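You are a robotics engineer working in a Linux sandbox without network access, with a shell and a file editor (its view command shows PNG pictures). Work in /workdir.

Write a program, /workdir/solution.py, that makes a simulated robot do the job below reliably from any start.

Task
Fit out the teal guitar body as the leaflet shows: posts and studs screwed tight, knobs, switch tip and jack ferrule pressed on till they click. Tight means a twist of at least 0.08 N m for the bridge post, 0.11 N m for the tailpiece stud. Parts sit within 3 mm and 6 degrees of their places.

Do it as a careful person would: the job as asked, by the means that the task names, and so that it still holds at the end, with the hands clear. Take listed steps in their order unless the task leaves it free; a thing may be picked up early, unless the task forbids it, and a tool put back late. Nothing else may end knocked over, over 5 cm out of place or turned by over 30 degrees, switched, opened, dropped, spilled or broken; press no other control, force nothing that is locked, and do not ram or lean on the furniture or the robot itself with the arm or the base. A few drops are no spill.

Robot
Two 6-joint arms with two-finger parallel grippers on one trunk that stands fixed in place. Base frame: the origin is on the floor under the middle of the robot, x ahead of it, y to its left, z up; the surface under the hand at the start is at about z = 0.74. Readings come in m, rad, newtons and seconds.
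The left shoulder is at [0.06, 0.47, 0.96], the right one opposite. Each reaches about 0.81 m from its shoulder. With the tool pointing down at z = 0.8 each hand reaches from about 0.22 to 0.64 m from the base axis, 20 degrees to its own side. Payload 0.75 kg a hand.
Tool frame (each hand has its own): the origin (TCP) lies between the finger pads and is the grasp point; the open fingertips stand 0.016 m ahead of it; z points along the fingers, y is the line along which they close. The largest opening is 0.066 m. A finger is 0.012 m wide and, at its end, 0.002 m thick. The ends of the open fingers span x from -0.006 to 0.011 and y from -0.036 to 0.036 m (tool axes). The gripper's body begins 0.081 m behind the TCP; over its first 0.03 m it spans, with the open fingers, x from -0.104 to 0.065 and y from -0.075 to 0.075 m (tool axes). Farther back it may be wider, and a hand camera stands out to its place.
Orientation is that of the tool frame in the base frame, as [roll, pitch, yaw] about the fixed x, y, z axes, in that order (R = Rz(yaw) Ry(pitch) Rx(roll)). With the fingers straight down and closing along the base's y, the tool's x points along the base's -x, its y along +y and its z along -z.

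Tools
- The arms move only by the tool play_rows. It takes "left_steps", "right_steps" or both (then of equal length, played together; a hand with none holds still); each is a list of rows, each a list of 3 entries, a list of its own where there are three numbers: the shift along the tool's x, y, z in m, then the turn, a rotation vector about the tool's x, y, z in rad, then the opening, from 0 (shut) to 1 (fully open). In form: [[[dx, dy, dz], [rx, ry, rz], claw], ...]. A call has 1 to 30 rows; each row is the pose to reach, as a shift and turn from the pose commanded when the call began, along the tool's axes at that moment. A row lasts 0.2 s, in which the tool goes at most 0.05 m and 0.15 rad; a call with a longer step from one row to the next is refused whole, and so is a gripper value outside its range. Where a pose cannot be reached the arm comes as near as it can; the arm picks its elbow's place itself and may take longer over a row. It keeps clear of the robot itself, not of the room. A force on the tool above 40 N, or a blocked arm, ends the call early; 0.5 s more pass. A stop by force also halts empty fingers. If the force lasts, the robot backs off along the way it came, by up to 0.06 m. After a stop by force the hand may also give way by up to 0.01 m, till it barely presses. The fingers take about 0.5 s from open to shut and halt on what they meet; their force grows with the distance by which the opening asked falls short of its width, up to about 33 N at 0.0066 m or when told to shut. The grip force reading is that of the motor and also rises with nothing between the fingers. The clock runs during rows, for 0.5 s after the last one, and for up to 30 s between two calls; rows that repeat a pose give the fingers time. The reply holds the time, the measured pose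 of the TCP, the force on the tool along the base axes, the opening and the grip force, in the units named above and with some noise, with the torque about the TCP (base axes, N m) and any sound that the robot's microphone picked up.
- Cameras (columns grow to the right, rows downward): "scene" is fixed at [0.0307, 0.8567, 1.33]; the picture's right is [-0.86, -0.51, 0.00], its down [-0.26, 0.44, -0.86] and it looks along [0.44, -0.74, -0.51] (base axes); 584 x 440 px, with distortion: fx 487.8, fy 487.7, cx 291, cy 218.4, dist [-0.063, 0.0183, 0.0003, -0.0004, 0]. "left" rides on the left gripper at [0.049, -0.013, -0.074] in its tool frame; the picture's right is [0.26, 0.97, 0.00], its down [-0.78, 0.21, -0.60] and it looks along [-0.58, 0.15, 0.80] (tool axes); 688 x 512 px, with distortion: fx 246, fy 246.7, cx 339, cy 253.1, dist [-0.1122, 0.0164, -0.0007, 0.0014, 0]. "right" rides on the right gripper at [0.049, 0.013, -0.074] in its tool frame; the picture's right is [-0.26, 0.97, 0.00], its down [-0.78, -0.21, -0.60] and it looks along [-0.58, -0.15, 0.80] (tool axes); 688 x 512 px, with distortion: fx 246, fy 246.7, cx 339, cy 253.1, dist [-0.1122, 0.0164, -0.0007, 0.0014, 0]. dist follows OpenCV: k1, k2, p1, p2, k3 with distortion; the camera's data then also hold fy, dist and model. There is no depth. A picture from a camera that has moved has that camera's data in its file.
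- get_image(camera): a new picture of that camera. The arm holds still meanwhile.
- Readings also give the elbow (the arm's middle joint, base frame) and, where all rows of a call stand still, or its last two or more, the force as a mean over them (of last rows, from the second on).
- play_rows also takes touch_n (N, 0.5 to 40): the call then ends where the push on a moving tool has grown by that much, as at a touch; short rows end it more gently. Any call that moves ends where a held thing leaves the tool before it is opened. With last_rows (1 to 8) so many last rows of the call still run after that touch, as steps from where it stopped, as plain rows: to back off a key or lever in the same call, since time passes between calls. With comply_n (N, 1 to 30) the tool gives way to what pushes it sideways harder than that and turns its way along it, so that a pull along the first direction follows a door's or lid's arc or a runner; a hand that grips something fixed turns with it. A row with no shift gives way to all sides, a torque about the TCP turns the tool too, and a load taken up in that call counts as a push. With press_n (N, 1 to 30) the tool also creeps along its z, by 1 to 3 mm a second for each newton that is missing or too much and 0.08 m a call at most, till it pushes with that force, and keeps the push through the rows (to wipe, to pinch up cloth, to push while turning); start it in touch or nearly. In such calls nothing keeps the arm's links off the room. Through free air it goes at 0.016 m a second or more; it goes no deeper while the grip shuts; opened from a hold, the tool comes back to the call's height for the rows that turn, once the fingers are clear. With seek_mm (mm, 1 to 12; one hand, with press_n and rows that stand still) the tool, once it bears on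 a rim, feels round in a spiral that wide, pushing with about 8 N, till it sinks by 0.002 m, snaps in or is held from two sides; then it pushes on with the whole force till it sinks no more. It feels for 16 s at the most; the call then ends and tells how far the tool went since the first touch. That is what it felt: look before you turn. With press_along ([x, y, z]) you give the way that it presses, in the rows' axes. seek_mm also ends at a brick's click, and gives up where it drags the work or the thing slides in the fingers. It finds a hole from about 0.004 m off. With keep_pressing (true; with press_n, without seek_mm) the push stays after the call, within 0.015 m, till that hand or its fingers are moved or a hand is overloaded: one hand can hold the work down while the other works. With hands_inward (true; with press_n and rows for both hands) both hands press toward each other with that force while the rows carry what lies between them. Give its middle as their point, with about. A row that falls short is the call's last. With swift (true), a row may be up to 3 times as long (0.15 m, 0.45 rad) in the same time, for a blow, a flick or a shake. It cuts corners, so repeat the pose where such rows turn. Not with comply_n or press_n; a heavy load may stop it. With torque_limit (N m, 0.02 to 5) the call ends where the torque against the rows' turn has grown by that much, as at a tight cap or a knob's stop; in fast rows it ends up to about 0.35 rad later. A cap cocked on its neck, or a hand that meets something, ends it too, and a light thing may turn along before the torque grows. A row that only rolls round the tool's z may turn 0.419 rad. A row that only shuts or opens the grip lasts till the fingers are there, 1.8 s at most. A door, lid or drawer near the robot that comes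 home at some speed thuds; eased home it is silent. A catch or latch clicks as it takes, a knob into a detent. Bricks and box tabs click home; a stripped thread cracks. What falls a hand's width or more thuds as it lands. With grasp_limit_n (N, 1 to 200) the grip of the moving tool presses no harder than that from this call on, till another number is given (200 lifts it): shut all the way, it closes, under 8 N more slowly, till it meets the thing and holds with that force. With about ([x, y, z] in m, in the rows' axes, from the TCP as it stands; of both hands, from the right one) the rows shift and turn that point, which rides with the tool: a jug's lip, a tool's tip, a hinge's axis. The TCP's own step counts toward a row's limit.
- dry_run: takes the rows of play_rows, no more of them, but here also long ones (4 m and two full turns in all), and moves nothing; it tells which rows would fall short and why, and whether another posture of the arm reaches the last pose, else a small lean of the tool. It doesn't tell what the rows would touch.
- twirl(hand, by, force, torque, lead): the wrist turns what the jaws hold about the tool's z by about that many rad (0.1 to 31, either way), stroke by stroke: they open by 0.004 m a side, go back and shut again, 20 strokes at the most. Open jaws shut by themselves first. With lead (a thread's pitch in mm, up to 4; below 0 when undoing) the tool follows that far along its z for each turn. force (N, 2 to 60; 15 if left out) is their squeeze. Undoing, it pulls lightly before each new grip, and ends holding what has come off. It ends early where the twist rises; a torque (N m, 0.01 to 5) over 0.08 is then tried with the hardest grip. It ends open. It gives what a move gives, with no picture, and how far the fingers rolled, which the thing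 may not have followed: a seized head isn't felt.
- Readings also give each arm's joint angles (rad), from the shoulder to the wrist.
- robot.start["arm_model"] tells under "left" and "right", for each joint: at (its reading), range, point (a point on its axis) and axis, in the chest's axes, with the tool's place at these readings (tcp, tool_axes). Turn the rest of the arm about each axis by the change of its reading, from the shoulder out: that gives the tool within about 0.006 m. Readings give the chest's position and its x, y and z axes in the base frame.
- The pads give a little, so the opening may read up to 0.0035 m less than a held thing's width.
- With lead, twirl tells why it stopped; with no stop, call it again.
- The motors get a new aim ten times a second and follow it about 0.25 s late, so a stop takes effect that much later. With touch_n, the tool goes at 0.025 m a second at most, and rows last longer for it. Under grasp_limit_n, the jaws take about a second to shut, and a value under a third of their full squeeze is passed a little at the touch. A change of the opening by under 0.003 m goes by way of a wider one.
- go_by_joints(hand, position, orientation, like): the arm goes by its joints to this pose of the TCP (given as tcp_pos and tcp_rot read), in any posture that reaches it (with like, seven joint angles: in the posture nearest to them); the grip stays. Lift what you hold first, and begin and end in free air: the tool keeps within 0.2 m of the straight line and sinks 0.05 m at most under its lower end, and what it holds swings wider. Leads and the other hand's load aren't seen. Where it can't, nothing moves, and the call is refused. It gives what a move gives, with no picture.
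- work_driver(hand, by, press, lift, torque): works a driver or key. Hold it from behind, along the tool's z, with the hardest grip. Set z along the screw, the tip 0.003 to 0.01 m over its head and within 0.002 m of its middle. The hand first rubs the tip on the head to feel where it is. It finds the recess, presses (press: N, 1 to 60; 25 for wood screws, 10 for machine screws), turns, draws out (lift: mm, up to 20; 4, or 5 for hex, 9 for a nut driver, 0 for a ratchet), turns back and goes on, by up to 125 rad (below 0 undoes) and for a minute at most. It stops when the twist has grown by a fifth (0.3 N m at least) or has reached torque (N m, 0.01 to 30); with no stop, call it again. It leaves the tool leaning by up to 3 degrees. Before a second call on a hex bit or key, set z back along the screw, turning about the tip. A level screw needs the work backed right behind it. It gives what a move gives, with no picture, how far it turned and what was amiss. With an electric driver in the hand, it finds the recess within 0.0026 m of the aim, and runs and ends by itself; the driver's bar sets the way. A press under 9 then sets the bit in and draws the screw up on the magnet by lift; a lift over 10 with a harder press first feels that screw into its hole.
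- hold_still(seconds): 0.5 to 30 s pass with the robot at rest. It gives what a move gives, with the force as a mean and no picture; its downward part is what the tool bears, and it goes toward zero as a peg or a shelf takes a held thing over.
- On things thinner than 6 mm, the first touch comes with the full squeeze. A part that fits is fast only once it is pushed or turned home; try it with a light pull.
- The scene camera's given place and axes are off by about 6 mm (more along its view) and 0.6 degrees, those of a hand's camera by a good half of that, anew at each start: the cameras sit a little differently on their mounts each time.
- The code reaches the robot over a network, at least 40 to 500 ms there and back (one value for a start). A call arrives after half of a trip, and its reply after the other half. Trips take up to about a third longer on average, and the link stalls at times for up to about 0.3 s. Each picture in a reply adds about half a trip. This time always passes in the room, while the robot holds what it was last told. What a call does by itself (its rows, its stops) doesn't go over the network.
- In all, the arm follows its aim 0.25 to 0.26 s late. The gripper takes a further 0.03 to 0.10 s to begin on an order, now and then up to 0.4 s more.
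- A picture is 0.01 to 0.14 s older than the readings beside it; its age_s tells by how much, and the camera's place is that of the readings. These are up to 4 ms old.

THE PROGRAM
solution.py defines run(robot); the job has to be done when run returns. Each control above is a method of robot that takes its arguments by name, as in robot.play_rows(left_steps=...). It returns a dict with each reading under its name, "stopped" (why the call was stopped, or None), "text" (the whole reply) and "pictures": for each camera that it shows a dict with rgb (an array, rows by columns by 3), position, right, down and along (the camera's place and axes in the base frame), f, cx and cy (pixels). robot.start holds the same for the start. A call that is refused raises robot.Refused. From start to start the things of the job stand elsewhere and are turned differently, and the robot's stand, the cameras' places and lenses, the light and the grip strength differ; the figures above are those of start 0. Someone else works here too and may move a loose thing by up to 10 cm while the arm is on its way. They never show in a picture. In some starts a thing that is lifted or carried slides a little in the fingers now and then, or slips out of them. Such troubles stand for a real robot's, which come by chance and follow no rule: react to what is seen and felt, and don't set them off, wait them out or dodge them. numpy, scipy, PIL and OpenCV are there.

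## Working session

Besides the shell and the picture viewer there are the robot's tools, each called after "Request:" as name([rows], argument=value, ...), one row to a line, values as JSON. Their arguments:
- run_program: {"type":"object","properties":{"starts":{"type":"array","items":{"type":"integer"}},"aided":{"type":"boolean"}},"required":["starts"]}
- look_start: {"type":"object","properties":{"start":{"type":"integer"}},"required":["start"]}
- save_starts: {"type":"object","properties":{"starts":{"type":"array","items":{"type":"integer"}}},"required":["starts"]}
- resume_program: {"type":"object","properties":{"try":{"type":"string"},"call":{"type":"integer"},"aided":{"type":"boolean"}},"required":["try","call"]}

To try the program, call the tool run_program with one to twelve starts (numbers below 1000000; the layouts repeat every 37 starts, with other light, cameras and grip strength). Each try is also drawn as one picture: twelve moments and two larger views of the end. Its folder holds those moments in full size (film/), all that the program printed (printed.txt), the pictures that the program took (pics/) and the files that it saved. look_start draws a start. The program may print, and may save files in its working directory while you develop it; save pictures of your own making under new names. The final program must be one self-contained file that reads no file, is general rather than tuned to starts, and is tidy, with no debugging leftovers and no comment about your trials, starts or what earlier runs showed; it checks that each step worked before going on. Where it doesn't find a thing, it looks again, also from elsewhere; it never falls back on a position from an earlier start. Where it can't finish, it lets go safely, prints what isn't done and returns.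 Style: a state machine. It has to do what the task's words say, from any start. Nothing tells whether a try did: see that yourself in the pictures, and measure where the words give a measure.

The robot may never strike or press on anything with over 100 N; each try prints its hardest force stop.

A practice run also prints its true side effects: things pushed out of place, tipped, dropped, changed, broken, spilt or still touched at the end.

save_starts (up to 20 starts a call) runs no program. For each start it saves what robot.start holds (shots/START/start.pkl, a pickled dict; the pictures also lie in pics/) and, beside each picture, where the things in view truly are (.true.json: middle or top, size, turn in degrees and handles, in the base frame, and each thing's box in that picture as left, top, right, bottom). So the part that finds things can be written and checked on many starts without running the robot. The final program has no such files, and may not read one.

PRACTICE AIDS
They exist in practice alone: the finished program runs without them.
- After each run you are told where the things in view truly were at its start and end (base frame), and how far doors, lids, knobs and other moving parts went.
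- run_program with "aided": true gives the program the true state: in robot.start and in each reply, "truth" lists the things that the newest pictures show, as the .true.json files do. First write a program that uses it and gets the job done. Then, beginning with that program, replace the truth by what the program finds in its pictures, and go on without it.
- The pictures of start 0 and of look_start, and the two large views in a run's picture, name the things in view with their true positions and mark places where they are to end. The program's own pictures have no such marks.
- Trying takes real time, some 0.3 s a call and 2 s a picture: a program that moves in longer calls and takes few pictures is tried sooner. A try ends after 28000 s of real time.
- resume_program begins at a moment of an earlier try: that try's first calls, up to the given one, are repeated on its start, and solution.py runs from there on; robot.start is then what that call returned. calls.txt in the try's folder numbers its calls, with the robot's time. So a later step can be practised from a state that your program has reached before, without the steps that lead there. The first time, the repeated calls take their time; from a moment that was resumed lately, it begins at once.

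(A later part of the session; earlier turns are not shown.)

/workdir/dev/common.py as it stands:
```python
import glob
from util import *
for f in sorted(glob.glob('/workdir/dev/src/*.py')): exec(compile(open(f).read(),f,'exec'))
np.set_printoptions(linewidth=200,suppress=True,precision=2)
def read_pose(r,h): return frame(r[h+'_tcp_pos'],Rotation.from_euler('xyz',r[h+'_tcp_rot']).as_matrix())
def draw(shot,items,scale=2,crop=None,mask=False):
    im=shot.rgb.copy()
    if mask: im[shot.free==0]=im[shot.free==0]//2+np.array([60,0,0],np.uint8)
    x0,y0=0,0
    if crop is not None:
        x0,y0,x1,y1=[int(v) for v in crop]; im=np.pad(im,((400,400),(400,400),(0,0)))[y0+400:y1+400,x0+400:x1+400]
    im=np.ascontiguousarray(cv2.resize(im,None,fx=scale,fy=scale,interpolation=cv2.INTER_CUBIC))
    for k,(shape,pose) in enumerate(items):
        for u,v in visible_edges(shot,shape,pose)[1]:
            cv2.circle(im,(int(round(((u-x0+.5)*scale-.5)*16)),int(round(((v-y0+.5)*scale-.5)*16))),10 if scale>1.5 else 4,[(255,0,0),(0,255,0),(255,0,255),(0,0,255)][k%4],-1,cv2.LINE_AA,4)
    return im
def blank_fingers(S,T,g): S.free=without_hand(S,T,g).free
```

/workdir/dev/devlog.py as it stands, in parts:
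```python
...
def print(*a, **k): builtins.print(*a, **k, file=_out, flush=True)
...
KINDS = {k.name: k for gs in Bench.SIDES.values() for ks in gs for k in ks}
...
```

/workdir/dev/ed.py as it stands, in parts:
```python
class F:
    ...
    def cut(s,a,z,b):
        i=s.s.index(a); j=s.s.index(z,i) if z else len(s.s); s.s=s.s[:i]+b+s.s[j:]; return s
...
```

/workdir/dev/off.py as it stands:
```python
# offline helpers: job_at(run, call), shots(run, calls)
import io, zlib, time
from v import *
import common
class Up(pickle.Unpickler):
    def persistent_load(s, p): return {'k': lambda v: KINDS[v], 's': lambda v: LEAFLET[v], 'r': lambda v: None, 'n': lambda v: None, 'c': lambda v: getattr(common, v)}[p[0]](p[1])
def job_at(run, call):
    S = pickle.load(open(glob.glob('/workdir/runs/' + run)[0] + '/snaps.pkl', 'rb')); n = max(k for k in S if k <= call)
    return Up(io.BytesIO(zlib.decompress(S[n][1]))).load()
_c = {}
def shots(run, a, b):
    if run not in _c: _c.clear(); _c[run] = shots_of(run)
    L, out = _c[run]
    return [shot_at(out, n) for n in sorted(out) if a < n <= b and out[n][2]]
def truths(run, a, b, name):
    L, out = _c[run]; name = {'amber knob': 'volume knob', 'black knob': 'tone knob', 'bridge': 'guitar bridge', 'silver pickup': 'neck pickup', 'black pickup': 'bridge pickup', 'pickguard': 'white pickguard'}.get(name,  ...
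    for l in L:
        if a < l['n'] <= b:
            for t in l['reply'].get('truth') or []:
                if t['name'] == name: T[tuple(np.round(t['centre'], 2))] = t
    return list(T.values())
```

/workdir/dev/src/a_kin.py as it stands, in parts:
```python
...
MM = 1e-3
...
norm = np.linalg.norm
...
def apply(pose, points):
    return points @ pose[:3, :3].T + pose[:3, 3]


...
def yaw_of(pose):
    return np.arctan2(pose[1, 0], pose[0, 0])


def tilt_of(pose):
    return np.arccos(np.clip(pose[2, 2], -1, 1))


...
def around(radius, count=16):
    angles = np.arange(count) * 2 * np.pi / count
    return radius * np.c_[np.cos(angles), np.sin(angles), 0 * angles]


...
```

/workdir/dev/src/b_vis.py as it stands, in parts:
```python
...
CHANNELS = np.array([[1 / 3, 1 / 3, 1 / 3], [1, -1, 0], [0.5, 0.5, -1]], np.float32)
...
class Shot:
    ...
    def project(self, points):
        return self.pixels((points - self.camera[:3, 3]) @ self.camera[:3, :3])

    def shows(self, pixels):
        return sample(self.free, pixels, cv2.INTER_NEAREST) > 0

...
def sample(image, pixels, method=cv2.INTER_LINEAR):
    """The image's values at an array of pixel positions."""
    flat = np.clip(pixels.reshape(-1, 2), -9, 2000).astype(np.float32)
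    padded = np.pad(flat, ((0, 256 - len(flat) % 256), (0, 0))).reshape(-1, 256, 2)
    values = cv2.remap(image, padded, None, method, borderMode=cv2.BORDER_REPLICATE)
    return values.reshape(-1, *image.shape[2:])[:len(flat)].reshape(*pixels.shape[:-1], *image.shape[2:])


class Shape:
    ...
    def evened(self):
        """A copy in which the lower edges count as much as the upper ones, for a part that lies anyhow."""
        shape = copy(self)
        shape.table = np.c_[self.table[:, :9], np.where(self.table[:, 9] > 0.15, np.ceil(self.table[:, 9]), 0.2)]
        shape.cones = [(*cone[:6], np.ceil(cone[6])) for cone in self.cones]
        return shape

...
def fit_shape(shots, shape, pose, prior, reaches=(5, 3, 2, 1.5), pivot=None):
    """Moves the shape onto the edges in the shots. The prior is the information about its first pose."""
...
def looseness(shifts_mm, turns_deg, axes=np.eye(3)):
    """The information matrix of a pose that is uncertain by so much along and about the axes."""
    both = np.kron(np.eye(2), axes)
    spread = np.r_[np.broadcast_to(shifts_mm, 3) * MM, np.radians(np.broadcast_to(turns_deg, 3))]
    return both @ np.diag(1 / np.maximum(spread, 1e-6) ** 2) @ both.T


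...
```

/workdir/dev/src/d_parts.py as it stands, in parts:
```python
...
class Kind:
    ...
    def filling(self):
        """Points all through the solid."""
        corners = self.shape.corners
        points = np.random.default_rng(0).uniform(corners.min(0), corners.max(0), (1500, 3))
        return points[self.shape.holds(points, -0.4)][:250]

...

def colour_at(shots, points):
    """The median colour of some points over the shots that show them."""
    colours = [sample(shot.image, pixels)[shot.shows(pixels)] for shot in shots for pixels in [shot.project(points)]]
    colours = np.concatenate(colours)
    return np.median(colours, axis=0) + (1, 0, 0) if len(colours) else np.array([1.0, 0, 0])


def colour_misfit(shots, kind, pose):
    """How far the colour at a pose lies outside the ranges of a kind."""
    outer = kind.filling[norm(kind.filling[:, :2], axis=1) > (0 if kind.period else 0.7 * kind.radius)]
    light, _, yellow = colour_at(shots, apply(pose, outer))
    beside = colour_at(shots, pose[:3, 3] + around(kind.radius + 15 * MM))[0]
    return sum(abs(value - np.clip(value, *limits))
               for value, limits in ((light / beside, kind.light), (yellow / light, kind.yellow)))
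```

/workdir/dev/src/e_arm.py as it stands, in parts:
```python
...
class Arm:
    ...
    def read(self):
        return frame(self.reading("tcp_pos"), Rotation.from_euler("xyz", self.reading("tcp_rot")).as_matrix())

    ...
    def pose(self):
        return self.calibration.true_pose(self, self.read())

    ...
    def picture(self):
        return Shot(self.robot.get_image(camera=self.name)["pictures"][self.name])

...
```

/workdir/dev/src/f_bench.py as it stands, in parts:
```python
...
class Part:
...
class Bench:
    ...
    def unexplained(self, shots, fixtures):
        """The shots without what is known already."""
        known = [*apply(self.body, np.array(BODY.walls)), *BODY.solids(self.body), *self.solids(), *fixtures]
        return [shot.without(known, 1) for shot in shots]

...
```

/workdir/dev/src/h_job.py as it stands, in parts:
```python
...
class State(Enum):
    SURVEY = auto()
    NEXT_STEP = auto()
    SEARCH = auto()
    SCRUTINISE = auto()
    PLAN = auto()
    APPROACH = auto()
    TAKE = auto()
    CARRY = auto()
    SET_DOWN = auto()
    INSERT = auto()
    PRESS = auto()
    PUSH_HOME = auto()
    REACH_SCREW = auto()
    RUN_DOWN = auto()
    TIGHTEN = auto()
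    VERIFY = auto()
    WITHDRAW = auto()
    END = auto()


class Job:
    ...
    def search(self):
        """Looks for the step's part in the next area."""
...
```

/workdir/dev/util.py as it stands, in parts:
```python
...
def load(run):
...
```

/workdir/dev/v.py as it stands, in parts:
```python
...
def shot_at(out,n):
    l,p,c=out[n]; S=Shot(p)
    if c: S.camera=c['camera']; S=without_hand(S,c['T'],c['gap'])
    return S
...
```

View /tmp/a.png

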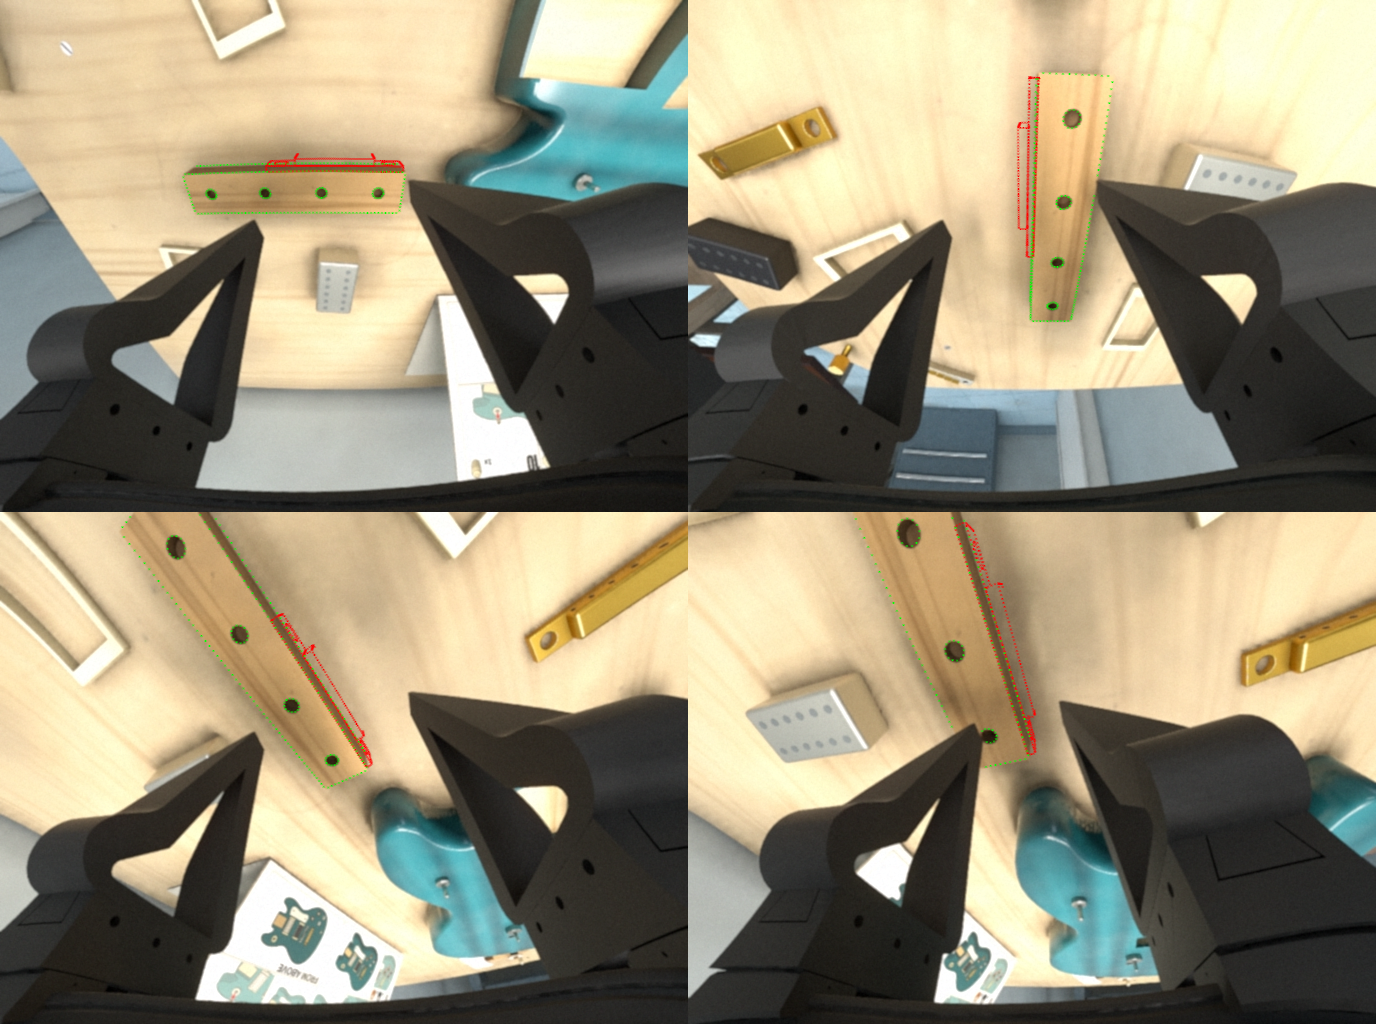

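```bash
cd /workdir/dev; cat > t22.py <<'EOF'
from off import *
A=pickle.load(open('/tmp/sights.pkl','rb'))
def ch(rgb): return rgb.astype(np.float32)@CHANNELS.T
def med(c): return np.median(c,axis=0)+(1,0,0) if len(c) else np.array([1.,0,0])
def mis(kind,c,b):
    l,_,y=med(c); b=med(b)[0]
    return sum(abs(v-np.clip(v,*lim)) for v,lim in ((l/b,kind.light),(y/l,kind.yellow)))
def cur(kind,V): return mis(kind,np.concatenate([ch(v['rgb']) for v in V]),np.concatenate([ch(v['beside']) for v in V]))
def darker(q):
    def f(kind,V):
        c=np.concatenate([ch(v['rgb']) for v in V]); b=np.concatenate([ch(v['beside']) for v in V]); c=c[np.argsort(c[:,0])]
        return min(mis(kind,c,b),mis(kind,c[:int(len(c)*q)+1],b))
    return f
def unclipped(t):
    def f(kind,V):
        c=np.concatenate([ch(v['rgb']) for v in V]); b=np.concatenate([ch(v['beside']) for v in V]); d=c[c[:,0]<t]
        return min(mis(kind,c,b),mis(kind,d,b) if len(d)>.15*len(c) else 9)
    return f
def slanted(a):
    def f(kind,V):
        W=[v for v in V if v['angle']>a and len(v['rgb'])>10]
        return min(cur(kind,V),cur(kind,W) if W else 9)
    return f
def only(a):
    def f(kind,V):
        W=[v for v in V if v['angle']>a and len(v['rgb'])>10]
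        return cur(kind,W or V)
    return f
M=dict(cur=cur,dark50=darker(.5),unclip=unclipped(215),slant=slanted(28),only=only(28))
for single in (0,1):
  print('#### single view' if single else '#### all views')
  for name,kind in KINDS.items():
    if name in ('rack','pickguard','switch washer','pickup ring'): continue
    F=[r for r in A if r['found']]
    T=[r for r in F if r['kind']==name]
    X=[r for r in A if r['kind']==name and not r['true'] and not r['close'] and r['support']>.62]
    def sets(R): return [[v] for r in R for v in r['views'] if len(v['rgb'])>10 and len(v['beside'])>2 and v['angle']<45] if single else [r['views'] for r in R]
    o='%-15s %3d %3d'%(name,len(T),len(X))
    for k,f in M.items():
        t=np.array([f(kind,V) for V in sets(T)]); x=np.array([f(kind,V) for V in sets(X)] or [9])
        o+=' | %s max %.2f >.1:%2d false<.15:%3d%%'%(k,t.max(),(t>.1).sum(),100*(x<.15).mean())
    print(o)
EOF
python3 t22.py | sed 's/false<.15/F/g; s/max //g'
```

```text
#### all views
amber knob       42 132 | cur 0.25 >.1: 1 F: 25% | dark50 0.21 >.1: 1 F: 54% | unclip 0.24 >.1: 1 F: 26% | slant 0.25 >.1: 1 F: 34% | only 0.25 >.1: 1 F: 34%
black knob       46 127 | cur 0.05 >.1: 0 F:  4% | dark50 0.05 >.1: 0 F:  4% | unclip 0.05 >.1: 0 F:  4% | slant 0.05 >.1: 0 F:  5% | only 0.20 >.1: 2 F:  5%
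jack ferrule     17 129 | cur 0.07 >.1: 0 F: 76% | dark50 0.07 >.1: 0 F: 76% | unclip 0.07 >.1: 0 F: 76% | slant 0.07 >.1: 0 F: 76% | only 0.15 >.1: 2 F: 68%
switch tip       16 205 | cur 0.00 >.1: 0 F: 68% | dark50 0.00 >.1: 0 F: 68% | unclip 0.00 >.1: 0 F: 68% | slant 0.00 >.1: 0 F: 81% | only 0.03 >.1: 0 F: 66%
bridge           58   8 | cur 0.00 >.1: 0 F: 50% | dark50 0.00 >.1: 0 F: 50% | unclip 0.00 >.1: 0 F: 50% | slant 0.00 >.1: 0 F: 50% | only 0.05 >.1: 0 F: 12%
tailpiece        57  12 | cur 0.00 >.1: 0 F: 58% | dark50 0.00 >.1: 0 F: 91% | unclip 0.00 >.1: 0 F: 66% | slant 0.00 >.1: 0 F: 58% | only 0.00 >.1: 0 F: 58%
black pickup     58  51 | cur 0.04 >.1: 0 F: 50% | dark50 0.00 >.1: 0 F: 52% | unclip 0.03 >.1: 0 F: 52% | slant 0.03 >.1: 0 F: 52% | only 0.03 >.1: 0 F: 45%
silver pickup    58 154 | cur 0.12 >.1: 1 F: 52% | dark50 0.12 >.1: 1 F: 52% | unclip 0.12 >.1: 1 F: 52% | slant 0.12 >.1: 1 F: 53% | only 0.22 >.1: 5 F: 46%
bridge post     108  27 | cur 0.04 >.1: 0 F: 18% | dark50 0.04 >.1: 0 F: 18% | unclip 0.04 >.1: 0 F: 18% | slant 0.04 >.1: 0 F: 18% | only 0.10 >.1: 0 F: 14%
tailpiece stud  105  19 | cur 0.02 >.1: 0 F: 63% | dark50 0.00 >.1: 0 F: 73% | unclip 0.00 >.1: 0 F: 73% | slant 0.02 >.1: 0 F: 68% | only 0.02 >.1: 0 F: 68%
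#### single view
amber knob       42 132 | cur 0.25 >.1: 2 F: 27% | dark50 0.21 >.1: 1 F: 53% | unclip 0.24 >.1: 1 F: 29% | slant 0.25 >.1: 2 F: 27% | only 0.25 >.1: 2 F: 27%
black knob       46 127 | cur 0.05 >.1: 0 F:  4% | dark50 0.05 >.1: 0 F:  4% | unclip 0.05 >.1: 0 F:  4% | slant 0.05 >.1: 0 F:  4% | only 0.05 >.1: 0 F:  4%
jack ferrule     17 129 | cur 0.06 >.1: 0 F: 72% | dark50 0.06 >.1: 0 F: 72% | unclip 0.06 >.1: 0 F: 72% | slant 0.06 >.1: 0 F: 72% | only 0.06 >.1: 0 F: 72%
switch tip       16 205 | cur 0.03 >.1: 0 F: 72% | dark50 0.03 >.1: 0 F: 72% | unclip 0.03 >.1: 0 F: 72% | slant 0.03 >.1: 0 F: 72% | only 0.03 >.1: 0 F: 72%
bridge           58   8 | cur 0.00 >.1: 0 F: 50% | dark50 0.00 >.1: 0 F: 50% | unclip 0.00 >.1: 0 F: 50% | slant 0.00 >.1: 0 F: 50% | only 0.00 >.1: 0 F: 50%
tailpiece        57  12 | cur 0.29 >.1:10 F: 52% | dark50 0.12 >.1: 1 F: 86% | unclip 0.00 >.1: 0 F: 73% | slant 0.29 >.1:10 F: 52% | only 0.29 >.1:10 F: 52%
black pickup     58  51 | cur 0.25 >.1:11 F: 46% | dark50 0.18 >.1: 6 F: 53% | unclip 0.24 >.1: 9 F: 56% | slant 0.25 >.1:11 F: 46% | only 0.25 >.1:11 F: 46%
silver pickup    58 154 | cur 0.24 >.1: 2 F: 58% | dark50 0.24 >.1: 2 F: 58% | unclip 0.24 >.1: 2 F: 58% | slant 0.24 >.1: 2 F: 58% | only 0.24 >.1: 2 F: 58%
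bridge post     108  27 | cur 0.10 >.1: 0 F: 18% | dark50 0.10 >.1: 0 F: 18% | unclip 0.10 >.1: 0 F: 18% | slant 0.10 >.1: 0 F: 18% | only 0.10 >.1: 0 F: 18%
tailpiece stud  105  19 | cur 0.30 >.1:21 F: 62% | dark50 0.23 >.1: 9 F: 70% | unclip 0.30 >.1: 6 F: 67% | slant 0.30 >.1:21 F: 62% | only 0.30 >.1:21 F: 62%
```

```bash
cd /workdir/dev; cat > e5.py <<'EOF'
from ed import *
with F('d') as f:
    f.cut('def colour_at(shots, points):', '''               for value, limits in ((light / beside, kind.light), (yellow / light, kind.yellow)))
''', '''def colours_at(shots, points):
    """The colours of some points in the shots that show them, and one grey in case that none does."""
    colours = [sample(shot.image, pixels)[shot.shows(pixels)] for shot in shots for pixels in [shot.project(points)]]
    return np.concatenate([*colours, [(128, 0, 0)]]) + (1, 0, 0)


def colour_misfit(shots, kind, pose):
    """How far the colour at a pose lies outside the ranges of a kind, even with the places left out that glare."""
    outer = kind.filling[norm(kind.filling[:, :2], axis=1) > (0 if kind.period else 0.7 * kind.radius)]
    colours = colours_at(shots, apply(pose, outer))
    dull = colours[colours[:, 0] <= max(215, np.percentile(colours[:, 0], 15))]
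    beside = np.median(colours_at(shots, pose[:3, 3] + around(kind.radius + 15 * MM))[:, 0])
    light, _, yellow = np.array([np.median(some, axis=0) for some in (colours, dull)]).T
    return min(sum(abs(value - np.clip(value, *limits))
                   for value, limits in ((light / beside, kind.light), (yellow / light, kind.yellow))))
''')
EOF
cat ed.py; grep -n "colour_at" src/*.py devlog.py; cat src/c_body.py | sed -n 1,110p
```

```text
class F:
    def __init__(s,n):
        import glob; s.p=glob.glob('/workdir/dev/src/%s*.py'%n)[0] if len(n)==1 else n; s.s=open(s.p).read()
    def sub(s,a,b):
        assert s.s.count(a)>=1,a
        s.s=s.s.replace(a,b); return s
    def cut(s,a,z,b):
        i=s.s.index(a); j=s.s.index(z,i) if z else len(s.s); s.s=s.s[:i]+b+s.s[j:]; return s
    def __enter__(s): return s
    def __exit__(s,t,*a):
        if t is None: open(s.p,'w').write(s.s)
src/d_parts.py:324:def colour_at(shots, points):
src/d_parts.py:334:    light, _, yellow = colour_at(shots, apply(pose, outer))
src/d_parts.py:335:    beside = colour_at(shots, pose[:3, 3] + around(kind.radius + 15 * MM))[0]
# ---------------------------------------------------------------- the guitar body

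# The body's frame: the origin lies on its face between the bridge posts, x points to the neck.
TABLE = 0.74
FACE = TABLE + 45 * MM
POST_HOLES = [(0, 37), (0, -37)]
STUD_HOLES = [(-48, 41), (-48, -41)]
JACK_HOLE = (-134, -50)
VOLUME_POTS = [(-7, -90), (-37, -130)]
TONE_POTS = [(-80, -85), (-98, -125)]
GUARD_PINS = [(50, -70), (160, -75)]
SWITCH = (188, 84)
CAVITIES = [(53, 0), (138, 0)]
POCKETS = [rectangle((39.4, 71.3), at) for at in CAVITIES] + [rectangle((66, 54), (209, 0))]
POCKET_DEPTH = 15
BODY_OUTLINE = np.array([
    (245.7, 39.6), (235.7, 41.9), (224.7, 45.7), (223.4, 54.6), (231.0, 64.2), (249.8, 75.3), (269.2, 83.6),
    (272.7, 96.0), (266.5, 107.4), (249.3, 117.1), (224.9, 123.1), (199.9, 123.9), (169.8, 117.6), (139.0, 106.5),
    (119.7, 98.4), (103.0, 96.2), (85.6, 98.8), (61.0, 110.8), (30.2, 128.4), (-0.1, 142.8), (-40.0, 152.1),
    (-80.0, 146.0), (-111.2, 128.3), (-136.0, 97.6), (-153.1, 58.4), (-162.3, 15.2), (-165.0, -25.1),
    (-161.4, -65.7), (-148.8, -104.3), (-126.8, -134.9), (-95.6, -153.5), (-50.1, -162.5), (-9.5, -156.7),
    (26.2, -141.0), (57.1, -120.2), (76.1, -109.5), (97.0, -104.6), (119.6, -107.7), (149.7, -115.0),
    (185.0, -123.1), (214.9, -123.2), (238.7, -117.1), (251.7, -107.1), (254.3, -90.0), (232.8, -77.7),
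    (212.2, -65.8), (204.2, -52.6), (207.4, -43.9), (225.0, -40.8), (244.9, -39.0)])


class BodyShape(Shape):
    ROUNDING = 3.9

    def __init__(self):
        super().__init__(spacing=3)
        way = np.r_[0, np.cumsum(norm(np.diff(BODY_OUTLINE, axis=0), axis=1))]
        curve, steps = CubicSpline(way, BODY_OUTLINE), np.arange(0, way[-1], 5.0)
        self.rim, self.rim_tangents = np.c_[curve(steps), 0 * steps], np.c_[5 * curve(steps, 1), 0 * steps]
        for at in POST_HOLES + STUD_HOLES:
            self.circle(6.7, 0.2, at).circle(4, 0.2, at, change=DARKER)
        self.circle(8.75, 0.2, JACK_HOLE).circle(6, 0.2, JACK_HOLE, change=DARKER)
        self.loop(POCKETS[0], 0).loop(POCKETS[1], 0)
        for start, end in zip(POCKETS[2], POCKETS[2][1:]):
            self.line((*start, 0), (*end, 0))
        angles = np.radians(np.arange(30, 360, 60))
        for at in VOLUME_POTS + TONE_POTS:
            self.loop(6.2 * np.c_[np.cos(angles), np.sin(angles)] + at, 2.35, 0.7)
            self.cone(2.85, (2.35, 11), at, (0.5, 1, 0.5))
        for at in GUARD_PINS:
            self.cone(2.4, (0, 5.9), at, (0.5, 1, 0.5))
        squares = (POCKETS + [rectangle((14, 14), at) for at in POST_HOLES + STUD_HOLES + [JACK_HOLE]]
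                   + [rectangle((6, 6), at) for at in self.rim[:, :2]])
        self.hollows = [np.c_[square, np.zeros(4)] * MM for square in squares]
        self.walls = [np.array([(*corner, z) for corner in side for z in (0, -POCKET_DEPTH)]) * MM
                      for pocket in POCKETS for side in zip(pocket, np.roll(pocket, 1, 0))]
        self.cone(5.8, (0, 3.9), SWITCH, (0.3, 0, 1)).cone(2, (3.9, 14.5), SWITCH, (0, 1, 0))

    def outlines(self, eye):
        """Adds the far part of the rounded rim, where it stands against the table."""
        outward = np.cross(self.rim_tangents, UP) / norm(self.rim_tangents, axis=1, keepdims=True)
        sight = eye / MM - self.rim
        view = np.c_[(sight * outward).sum(1), sight[:, 2] + self.ROUNDING]
        view /= norm(view, axis=1, keepdims=True)
        points = self.rim + self.ROUNDING * (outward * (view[:, 1:] - 1) - UP * (view[:, :1] + 1))
        far = view[:, 0] < -0.02
        return super().outlines(eye) + [self.rows(points[far], self.rim_tangents[far], 0.3, TEALER)]


def depth_in_body(points):
    """How far points of the body's frame lie inside its outline, in mm."""
    outline = BODY_OUTLINE.astype(np.float32)
    return np.array([cv2.pointPolygonTest(outline, (x / MM, y / MM), True) for x, y, _ in points])


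def cover(maps, points, signs, pose):
    """The level pose, searched widely around the given one, at which the maps best match the points' signs."""
    for step, count in ((16 * MM, 14), (6 * MM, 3), (2 * MM, 3)):
        steps = np.arange(-count, count + 1) * step
        shifts = np.array([(x, y, 0) for x in steps for y in steps])[:, None]
        turned = [pose @ spun(3 * turn) for turn in steps if abs(turn) < 0.1]
        scores = np.array([sum(sample(values, shot.project(apply(each, points) + shifts)) @ signs
                               for shot, values in maps) for each in turned])
        turn, shift = np.unravel_index(scores.argmax(), scores.shape)
        pose = shifted(turned[turn], shifts[shift, 0])
    return pose


def cover_teal(shot, pose):
    grid = np.array([(x, y, 0) for x in range(-210, 330, 12) for y in range(-210, 210, 12)]) * MM
    depth = depth_in_body(grid)
    keep = (depth > -40) & ~((abs(grid[:, 1]) < 50 * MM) & (grid[:, 0] > 28 * MM))
    teal = np.where((shot.image[..., 1] < -8) & (shot.image[..., 2] < 0), 1, -1).astype(np.float32) * shot.free
    return cover([(shot, teal)], grid[keep], np.sign(depth[keep]), pose)


def on_leaflet(across, up):
    """A point of the leaning leaflet, from the middle of its lower edge."""
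    return np.array([0.5 * up, across, 2 + 0.866 * up]) * MM


def find_leaflet(shots, body):
    """Lays the white margin of the leaflet onto the shots."""
    pairs = [((y, 9), (y, 0), (-12 * MM, 0, 0)) for y in range(-200, 201, 16)]
    pairs += [((side * 203, up), (side * 226, up), 0) for side in (1, -1) for up in range(10, 290, 14)]
    points = np.array([(on_leaflet(*inner), on_leaflet(*outer) + off) for inner, outer, off in pairs]).reshape(-1, 3)
    whiteness = [shot.image[..., 0] - 3 * norm(shot.image[..., 1:], axis=2) for shot in shots]
    maps = [(shot, np.clip(white - 100, -60, 60) * shot.free) for shot, white in zip(shots, whiteness)]
    return cover(maps, points, np.tile([1, -1], len(pairs)), frame((body[0, 3] + 0.25, body[1, 3], TABLE)))


def search_body(shot, guess, pivot):
    """Fits the body to a shot whose camera is known only roughly."""
    start, best, dice = cover_teal(shot, guess), Fit(guess), np.random.default_rng(0)
    for attempt in range(16):
```

```bash
cd /workdir/dev; python3 - <<'EOF'
import re
s=open('e5.py').read()
s=s.replace("""'''               for value, limits in ((light / beside, kind.light), (yellow / light, kind.yellow)))
''', ""","None, ")
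open('e5.py','w').write(s)
EOF
python3 e5.py; echo >> src/d_parts.py; echo >> src/d_parts.py; tail -22 src/d_parts.py; tail -5 old/src_027/d_parts.py | cat -A | cut -c1-30
cat > t23.py <<'EOF'
# for each weigh result in the logs: support outside known things
from off import *
import off
for run in sys.argv[1:]:
    shots(run,0,1); L,out=off._c[run]; snaps=pickle.load(open('/workdir/runs/%s/snaps.pkl'%run,'rb')); ks=sorted(snaps)
    txt=open('/workdir/runs/%s/out.txt'%run).read()
    for l in L:
        if l['tag'] not in ('SCRUTINISE',) or l['name']!='get_image': continue
        if '   weigh#%d e'%l['n'] not in txt: continue
        note=[x for x in l['notes'] if x.get('kind')][-1]; kind=KINDS[note['kind']]
        ns=[n for n in sorted(out) if n<=l['n']][-3:]; S=[shot_at(out,n) for n in ns]
        try: b=job_at(run,ns[0]).bench
        except Exception as e: print(run,e); break
        B=out[ns[-1]][2]['body']; b.calibration.state[:4]=np.r_[B[:3,3],yaw_of(B)]
        P=out[ns[-1]][2]['parts'][:-1]; b.parts=[Part(KINDS[n],p) for n,p,_ in P]
        rest=b.unexplained(S,b.fixtures); sh=kind.shape.evened(); pr=looseness(.01,.01)
        f=fit_shape(S,sh,note['pose'],pr,(1.5,)); o=fit_shape(rest,sh,note['pose'],pr,(1.5,))
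        after=txt[txt.index('   weigh#%d e'%l['n']):]; line=after.split('\n')[0]; import re
        g=re.search(r'    gap (\S+)|( VERIFY)|( SEARCH)',after)
        print('%-12s #%4d %-15s sup %.2f own %.2f share %.2f tilt %3d col %.2f'%(run,l['n'],kind.name,f.support,o.support,o.length/f.length,np.degrees(tilt_of(note['pose'])),colour_misfit(S,kind,note['pose'])),'T' if 'yaw' in line else '-',g and g.group(0).strip())
EOF
python3 t23.py $(ls ../runs | grep -E '^02[0-35-7]_') > /tmp/w.txt 2>&1; wc -l /tmp/w.txt; sort -t'n' -k1,1 /tmp/w.txt | awk '{for(i=1;i<=NF;i++) if($i=="own") print $(i+1), $0}' | sort -n | cut -d' ' -f2- | head -70
```

```text
                if lowest:
                    guesses.append((scores[cell], shifted(pose, shifts[lowest])))
    return [pose for _, pose in sorted(guesses, key=lambda guess: -guess[0])]


def colours_at(shots, points):
    """The colours of some points in the shots that show them, and one grey in case that none does."""
    colours = [sample(shot.image, pixels)[shot.shows(pixels)] for shot in shots for pixels in [shot.project(points)]]
    return np.concatenate([*colours, [(128, 0, 0)]]) + (1, 0, 0)


def colour_misfit(shots, kind, pose):
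    """How far the colour at a pose lies outside the ranges of a kind, even with the places left out that glare."""
    outer = kind.filling[norm(kind.filling[:, :2], axis=1) > (0 if kind.period else 0.7 * kind.radius)]
    colours = colours_at(shots, apply(pose, outer))
    dull = colours[colours[:, 0] <= max(215, np.percentile(colours[:, 0], 15))]
    beside = np.median(colours_at(shots, pose[:3, 3] + around(kind.radius + 15 * MM))[:, 0])
    light, _, yellow = np.array([np.median(some, axis=0) for some in (colours, dull)]).T
    return min(sum(abs(value - np.clip(value, *limits))
                   for value, limits in ((light / beside, kind.light), (yellow / light, kind.yellow))))


    beside = colour_at(shots, 
    return sum(abs(value - np.
               for value, limi
$
$
214 /tmp/w.txt
020_start6   # 389 bridge post     sup 0.69 own 0.00 share 0.01 tilt   0 col 0.00 T gap 18.4
027_start74  # 225 tailpiece       sup 0.47 own 0.07 share 0.44 tilt  92 col 0.02 - gap 0.0
027_start74  # 431 tailpiece       sup 0.47 own 0.08 share 0.44 tilt  92 col 0.01 - gap 0.0
027_start74  # 567 tailpiece       sup 0.45 own 0.10 share 0.45 tilt  93 col 0.00 - gap 0.0
020_start6   #1440 bridge post     sup 0.46 own 0.25 share 0.10 tilt  14 col 0.00 - SEARCH
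020_start0   # 538 bridge post     sup 0.46 own 0.46 share 1.00 tilt  73 col 0.00 - SEARCH
021_start10  # 180 bridge post     sup 0.46 own 0.46 share 1.00 tilt  92 col 0.00 T gap 17.9
020_start0   # 568 bridge post     sup 0.47 own 0.47 share 1.00 tilt  76 col 0.00 - SEARCH
020_start0   # 598 bridge post     sup 0.47 own 0.47 share 1.00 tilt  73 col 0.00 - SEARCH
020_start6   # 186 bridge post     sup 0.47 own 0.47 share 1.00 tilt  89 col 0.00 T SEARCH
020_start6   #1267 bridge post     sup 0.47 own 0.47 share 1.00 tilt  90 col 0.00 T SEARCH
020_start6   # 306 bridge post     sup 0.48 own 0.48 share 1.00 tilt  90 col 0.00 T SEARCH
020_start6   #1331 bridge post     sup 0.48 own 0.48 share 1.00 tilt  90 col 0.00 T SEARCH
020_start6   # 216 bridge post     sup 0.49 own 0.49 share 1.00 tilt  90 col 0.00 T SEARCH
020_start6   # 276 bridge post     sup 0.49 own 0.49 share 1.00 tilt  89 col 0.00 T SEARCH
020_start6   #1391 bridge post     sup 0.49 own 0.49 share 1.00 tilt  89 col 0.00 T SEARCH
020_start6   #1472 bridge post     sup 0.49 own 0.49 share 1.00 tilt  90 col 0.00 T SEARCH
025_start56  # 463 tailpiece       sup 0.47 own 0.49 share 0.91 tilt  12 col 0.00 T gap 17.5
020_start0   # 843 bridge post     sup 0.50 own 0.50 share 1.00 tilt 125 col 0.00 T SEARCH
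020_start6   # 246 bridge post     sup 0.50 own 0.50 share 1.00 tilt  90 col 0.00 T SEARCH
025_start48  # 521 tailpiece       sup 0.44 own 0.50 share 0.77 tilt  13 col 0.00 T gap 17.5
020_start0   # 218 bridge post     sup 0.51 own 0.51 share 1.00 tilt 125 col 0.00 T SEARCH
025_start38  # 484 tailpiece       sup 0.51 own 0.51 share 1.00 tilt  11 col 0.00 T gap 18.6
025_start48  # 349 tailpiece       sup 0.50 own 0.51 share 0.97 tilt   7 col 0.00 T gap 17.5
027_start74  # 849 tailpiece       sup 0.50 own 0.51 share 0.98 tilt  83 col 0.00 - gap 0.0
027_start80  # 188 bridge post     sup 0.51 own 0.51 share 1.00 tilt  89 col 0.00 T gap 18.2
021_start10  # 225 bridge post     sup 0.52 own 0.52 share 1.00 tilt  60 col 0.03 T gap 18.3
021_start7   # 199 bridge post     sup 0.52 own 0.52 share 1.00 tilt  59 col 0.00 T gap 18.4
023_start21  #  93 bridge post     sup 0.51 own 0.52 share 0.86 tilt  58 col 0.01 T gap 18.7
027_start74  # 267 tailpiece       sup 0.48 own 0.52 share 0.54 tilt  90 col 0.00 - gap 0.0
020_start0   #  78 bridge post     sup 0.53 own 0.53 share 1.00 tilt 125 col 0.00 T gap 18.2
020_start0   # 248 bridge post     sup 0.53 own 0.53 share 1.00 tilt 125 col 0.00 T SEARCH
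020_start0   # 278 bridge post     sup 0.53 own 0.53 share 1.00 tilt 125 col 0.00 T SEARCH
020_start0   # 758 bridge post     sup 0.53 own 0.53 share 1.00 tilt 125 col 0.00 T SEARCH
020_start0   # 890 bridge post     sup 0.53 own 0.53 share 1.00 tilt 124 col 0.00 T SEARCH
021_start10  #  86 bridge post     sup 0.53 own 0.53 share 1.00 tilt 126 col 0.02 T gap 18.3
021_start7   # 579 tailpiece       sup 0.52 own 0.53 share 0.90 tilt  12 col 0.00 T gap 17.5
023_start14  # 729 silver pickup   sup 0.53 own 0.53 share 1.00 tilt   9 col 0.00 T gap 37.4
025_start48  # 768 silver pickup   sup 0.53 own 0.53 share 1.00 tilt   1 col 0.00 T gap 37.4
027_start74  # 809 tailpiece       sup 0.53 own 0.53 share 1.00 tilt  77 col 0.00 - gap 0.0
027_start74  # 889 tailpiece       sup 0.53 own 0.53 share 1.00 tilt  78 col 0.00 - gap 0.0
027_start87  # 492 tailpiece       sup 0.50 own 0.53 share 0.91 tilt  12 col 0.00 T gap 17.4
020_start0   # 158 bridge post     sup 0.54 own 0.54 share 1.00 tilt 125 col 0.00 T SEARCH
020_start0   # 188 bridge post     sup 0.54 own 0.54 share 1.00 tilt 124 col 0.00 T SEARCH
020_start0   # 711 bridge post     sup 0.54 own 0.54 share 1.00 tilt 125 col 0.00 T SEARCH
023_start18  # 576 bridge post     sup 0.54 own 0.54 share 0.89 tilt  90 col 0.00 T gap 18.4
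026_start77  # 439 tailpiece       sup 0.48 own 0.54 share 0.75 tilt  17 col 0.00 T gap 17.7
026_start88  # 389 tailpiece       sup 0.54 own 0.54 share 1.00 tilt   0 col 0.00 T gap 17.5
027_start74  # 391 tailpiece       sup 0.49 own 0.54 share 0.91 tilt  92 col 0.00 - gap 0.0
027_start74  # 931 tailpiece       sup 0.54 own 0.54 share 0.98 tilt  78 col 0.00 - None
027_start76  # 792 switch tip      sup 0.54 own 0.54 share 1.00 tilt 162 col 0.00 - gap 9.5
027_start87  # 739 tailpiece       sup 0.47 own 0.54 share 0.78 tilt  16 col 0.00 T gap 17.8
020_start2   # 866 jack ferrule    sup 0.55 own 0.55 share 1.00 tilt  73 col 0.00 - SEARCH
020_start2   # 896 jack ferrule    sup 0.55 own 0.55 share 1.00 tilt  73 col 0.00 - SEARCH
023_start17  # 275 tailpiece       sup 0.54 own 0.55 share 0.96 tilt   0 col 0.00 T gap 17.6
023_start20  # 703 switch tip      sup 0.55 own 0.55 share 1.00 tilt   1 col 0.00 - gap 9.4
023_start22  #  97 bridge post     sup 0.54 own 0.55 share 0.96 tilt  89 col 0.00 T gap 18.3
025_start56  # 818 silver pickup   sup 0.55 own 0.55 share 1.00 tilt   4 col 0.00 T gap 37.4
026_start53  # 391 tailpiece       sup 0.52 own 0.55 share 0.90 tilt   0 col 0.00 T VERIFY
027_start74  # 514 tailpiece       sup 0.51 own 0.55 share 0.71 tilt  79 col 0.00 - gap 0.0
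027_start74  # 609 tailpiece       sup 0.54 own 0.55 share 0.98 tilt  77 col 0.00 - gap 0.0
027_start74  # 729 tailpiece       sup 0.50 own 0.55 share 0.82 tilt  80 col 0.00 - gap 0.0
027_start74  # 769 tailpiece       sup 0.53 own 0.55 share 0.96 tilt  81 col 0.00 - gap 0.0
027_start80  # 757 switch tip      sup 0.55 own 0.55 share 1.00 tilt   0 col 0.00 - gap 9.5
022_start6   # 128 bridge post     sup 0.56 own 0.56 share 1.00 tilt 125 col 0.02 T gap 18.2
022_start6   # 178 bridge post     sup 0.56 own 0.56 share 1.00 tilt  57 col 0.03 T gap 18.2
023_start23  # 116 bridge post     sup 0.56 own 0.56 share 0.98 tilt  90 col 0.00 T gap 18.2
027_start74  # 351 tailpiece       sup 0.49 own 0.56 share 0.89 tilt  79 col 0.00 - gap 0.0
027_start82  # 336 tailpiece       sup 0.56 own 0.56 share 1.00 tilt   0 col 0.00 T gap 17.4
027_start82  # 575 tailpiece stud  sup 0.57 own 0.56 share 0.74 tilt 149 col 0.00 T gap 15.1
```

```bash
cd /workdir/dev; sed -n '/^STEP 5 /,/^STEP 6/p' ../runs/027_start86/out.txt | cut -c1-250 | head -48; cat t16.py; python3 t16.py 027_start86 434 462 | cut -c1-260
```

```text
STEP 5 bridge #433 t898
 PLAN #433 t898
   plan right cost 6.4 gcost 0.0 lean 20 seats 1 [0.  1.  4.2] places 54 width 14
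 APPROACH #435 t907
    travel#436 [-2.2 -0.3 -0. ] gap 37.6
   fit#437 0.85 [-0.1  3.1 -2.8 -0.   0.   0.1]
 TAKE #437 t911
    travel#438 [0.8 1.2 0.5] gap 24.6
    sink[9.] [-1.   0.5  9.   0.1] F [ 0 -1  2]
    sink[4.] [-1.  -0.3  5.2  0.1] F [ 0 -2  3]
   !#441 play_rows: right hand out of reach, approached as far as the arm can: row 2 (row 2: the arm would meet the robot's body; short by 0.004 m and 0.0 rad)
    sink[0.2] [-0.9 -0.3  5.   0.1] F [0 1 0]
   !#443 play_rows: right hand out of reach, approached as far as the arm can: row 2 (row 2: the arm would meet the robot's body; short by 0.006 m and 0.0 rad)
    sink[0.2] [-0.7 -0.5  4.7  0.3] F [0 0 0]
   !#445 play_rows: right hand out of reach, approached as far as the arm can: row 2 (row 2: the arm would meet the robot's body; short by 0.004 m and 0.0 rad)
    sink[0.2] [-0.7 -0.6  4.7  0.4] F [-2 -2  1]
   !#447 play_rows: right hand out of reach, approached as far as the arm can: row 2 (row 2: the arm would meet the robot's body; short by 0.006 m and 0.0 rad)
    sink[0.2] [-0.5 -0.6  4.7  0.4] F [-2 -1  0]
   !#449 play_rows: stopped in row 4 (right hand): the force on the tool passed its limit at 49 N (the readings are from after the stop);M
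    sink[0.2] [ 2.6  0.1  0.5 -0. ] F [1 0 0]
   !#451 play_rows: right hand out of reach, approached as far as the arm can: row 3 (row 3: the arm would meet the robot's body; short by 0.007 m and 0.017 rad)
    sink[0.2] [ 3.   0.5 -0.1 -0.6] F [-1 -1  2]
   !#453 play_rows: right hand out of reach, approached as far as the arm can: row 3 (row 3: the arm would meet the robot's body; short by 0.007 m and 0.017 rad)
    sink[0.2] [4.  1.9 0.3 0.2] F [0 1 0]
   !#455 play_rows: right hand out of reach, approached as far as the arm can: row 3 (row 3: the arm would meet the robot's body; short by 0.005 m and 0.017 rad)
    sink[0.2] [ 4.7  1.9  0.2 -0.7] F [-1  1 -1]
   !#457 play_rows: right hand out of reach, approached as far as the arm can: row 3 (row 3: the arm would meet the robot's body; short by 0.005 m and 0.017 rad)
    sink[0.2] [ 4.4  1.6  0.2 -0.7] F [0 1 0]
   !#459 play_rows: right hand out of reach, approached as far as the arm can: row 3 (row 3: the arm would meet the robot's body; short by 0.006 m and 0.017 rad)
    sink[0.2] [4.9 2.8 0.5 0.2] F [ 2  1 -2]
    settled#460 False
    gap 13.2 20.9
 CARRY #461 t941
   dest 0 [340.7  76.  785. ] tilt 0 lean 21 cost 1.0 stretch 0.572
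    travel#462 [-2.7 -2.4  0.8] gap 13.2
   cal#463 [ 0.5 -0.3 -0.3]
   fit#463 0.82 [-0.3 -0.1 -0.2 -0.8  1.4 -0. ]
   inspect True [ 0.4 -0.3  0.2  0.   0.1 -0.5]
 SET_DOWN #463 t946
    sink[5.] [2.3 2.  5.2 0.2] F [1 2 2]
    sink[2.] [ 0.5 -0.7  0.6  0.1] F [0 0 2]
    sink[-0.7] [-0.5 -0.6 -1.3 -0.1] F [2 3 1]
 PLAN #469 t954
   plan left cost 0.1 gcost 0.0 lean 0 seats 1 [0.  0.  2.5] places 54 width 14
 APPROACH #471 t961
    travel#472 [-1.6  3.9 -0.8] gap 38.5
   cal#473 [ 0.2 -0.2 -0.3]
   fit#473 0.70 [ 0.3 -0.2 -0.1  0.4  0.2  0.5]
import sys,pickle,numpy as np
np.set_printoptions(linewidth=220,suppress=True,precision=1)
run,a,b=sys.argv[1],int(sys.argv[2]),int(sys.argv[3])
L=pickle.load(open(f'/workdir/runs/{run}/log.pkl','rb'))
for l in L:
    if a<=l['n']<=b:
        k=l['args']; r=l['reply']
        for h in('left','right'):
            if h+'_steps' in k:
                rows=k[h+'_steps']; print(l['n'],h,len(rows),np.array(rows[-1][0])*1e3,np.array(rows[-1][1])*1e3,'t%.1f'%r['time'],np.round(r[h+'_joint angles'],3).tolist(),np.array(r[h+'_tcp_pos'])*1e3)
        if l['name']!='play_rows': print(l['n'],l['name'])
434 left 2 [ -3.5   0.4 -28.5] [ 3.1  0.3 -0.1] t903.7 [0.663, 0.286, 0.0, 1.852, -0.033, 1.052, 2.681] [367.  237.2 870.7]
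435 go_by_joints
436 right 18 [ 51.3 133.6 161.4] [-226.1  285.6 1437.4] t911.1 [0.635, 0.208, 0.0, 2.463, 0.798, 0.496, 1.103] [ 242.8 -251.2  786.9]
437 get_image
438 right 8 [1.6 1.  3.6] [ 0.9 -0.3 -2.1] t914.0 [0.648, 0.22, 0.0, 2.463, 0.806, 0.487, 1.11] [ 239.8 -249.7  783.6]
439 right 5 [-7.  -0.5 16.5] [ 0.6 -3.8  0.9] t915.8 [0.649, 0.288, 0.0, 2.463, 0.915, 0.442, 0.984] [ 239.9 -248.6  766.3]
440 right 2 [-2.5  0.3  4.5] [-1.8 -3.8  0.8] t916.9 [0.646, 0.304, 0.0, 2.463, 0.937, 0.435, 0.956] [ 240.  -249.5  762.5]
441 right 2 [-1.8  0.5  4.1] [-2.7 -1.4  1. ] t918.1 [0.646, 0.305, 0.0, 2.463, 0.939, 0.435, 0.956] [ 240.  -249.6  762.3]
442 go_by_joints
443 right 3 [-5.1  0.6  9.2] [-4.5 -9.3  6.5] t920.2 [0.646, 0.305, 0.0, 2.463, 0.941, 0.433, 0.949] [ 240.1 -249.6  762.1]
444 go_by_joints
445 right 4 [-5.8  0.9 11.2] [-6.8 -9.6 13.6] t922.3 [0.646, 0.305, 0.0, 2.463, 0.937, 0.433, 0.953] [ 240.2 -249.7  762. ]
446 go_by_joints
447 right 4 [-6.4  1.3 13.3] [-8.4 -8.3 10.9] t924.5 [0.646, 0.305, 0.0, 2.461, 0.935, 0.435, 0.953] [ 240.4 -249.7  762. ]
448 go_by_joints
449 right 4 [-6.3  1.5 13.9] [-10.9  -7.4  12.2] t927.6 [0.635, 0.326, 0.0, 2.463, 1.007, 0.421, 0.873] [ 242.8 -249.7  757.1]
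450 go_by_joints
451 right 3 [-3.2 -2.2  9.7] [  8.3 -12.3  13.5] t929.9 [0.635, 0.326, 0.0, 2.463, 1.014, 0.415, 0.871] [ 244.  -249.2  757. ]
452 go_by_joints
453 right 3 [-2.6 -5.4  9.6] [ 21.5 -10.7   5.5] t932.2 [0.635, 0.328, 0.0, 2.463, 1.026, 0.415, 0.857] [ 244.7 -248.5  757.1]
454 go_by_joints
455 right 4 [-3.1 -9.2  9.4] [ 39.8 -14.   14.9] t934.6 [0.632, 0.33, 0.0, 2.461, 1.042, 0.414, 0.84] [ 245.9 -247.9  757.3]
456 go_by_joints
457 right 5 [ -3.1 -13.8   9.4] [ 59.9 -16.   10.9] t936.9 [0.635, 0.328, 0.0, 2.461, 1.031, 0.415, 0.852] [ 245.5 -247.9  757.4]
458 go_by_joints
459 right 5 [ -3.6 -14.9   9.3] [ 63.3 -16.1   9.9] t939.2 [0.635, 0.328, 0.0, 2.459, 1.023, 0.415, 0.86] [ 245.2 -248.1  757.4]
460 go_by_joints
461 right 1 [0. 0. 0.] [0. 0. 0.] t941.4 [0.635, 0.328, 0.0, 2.459, 1.025, 0.415, 0.86] [ 245.5 -247.5  757.6]
462 right 19 [267.6 211.2  47.6] [  60.3   46.  -133.2] t946.0 [0.983, 0.988, 0.0, 0.841, 0.386, 1.126, 1.89] [344.   78.2 815.4]
```

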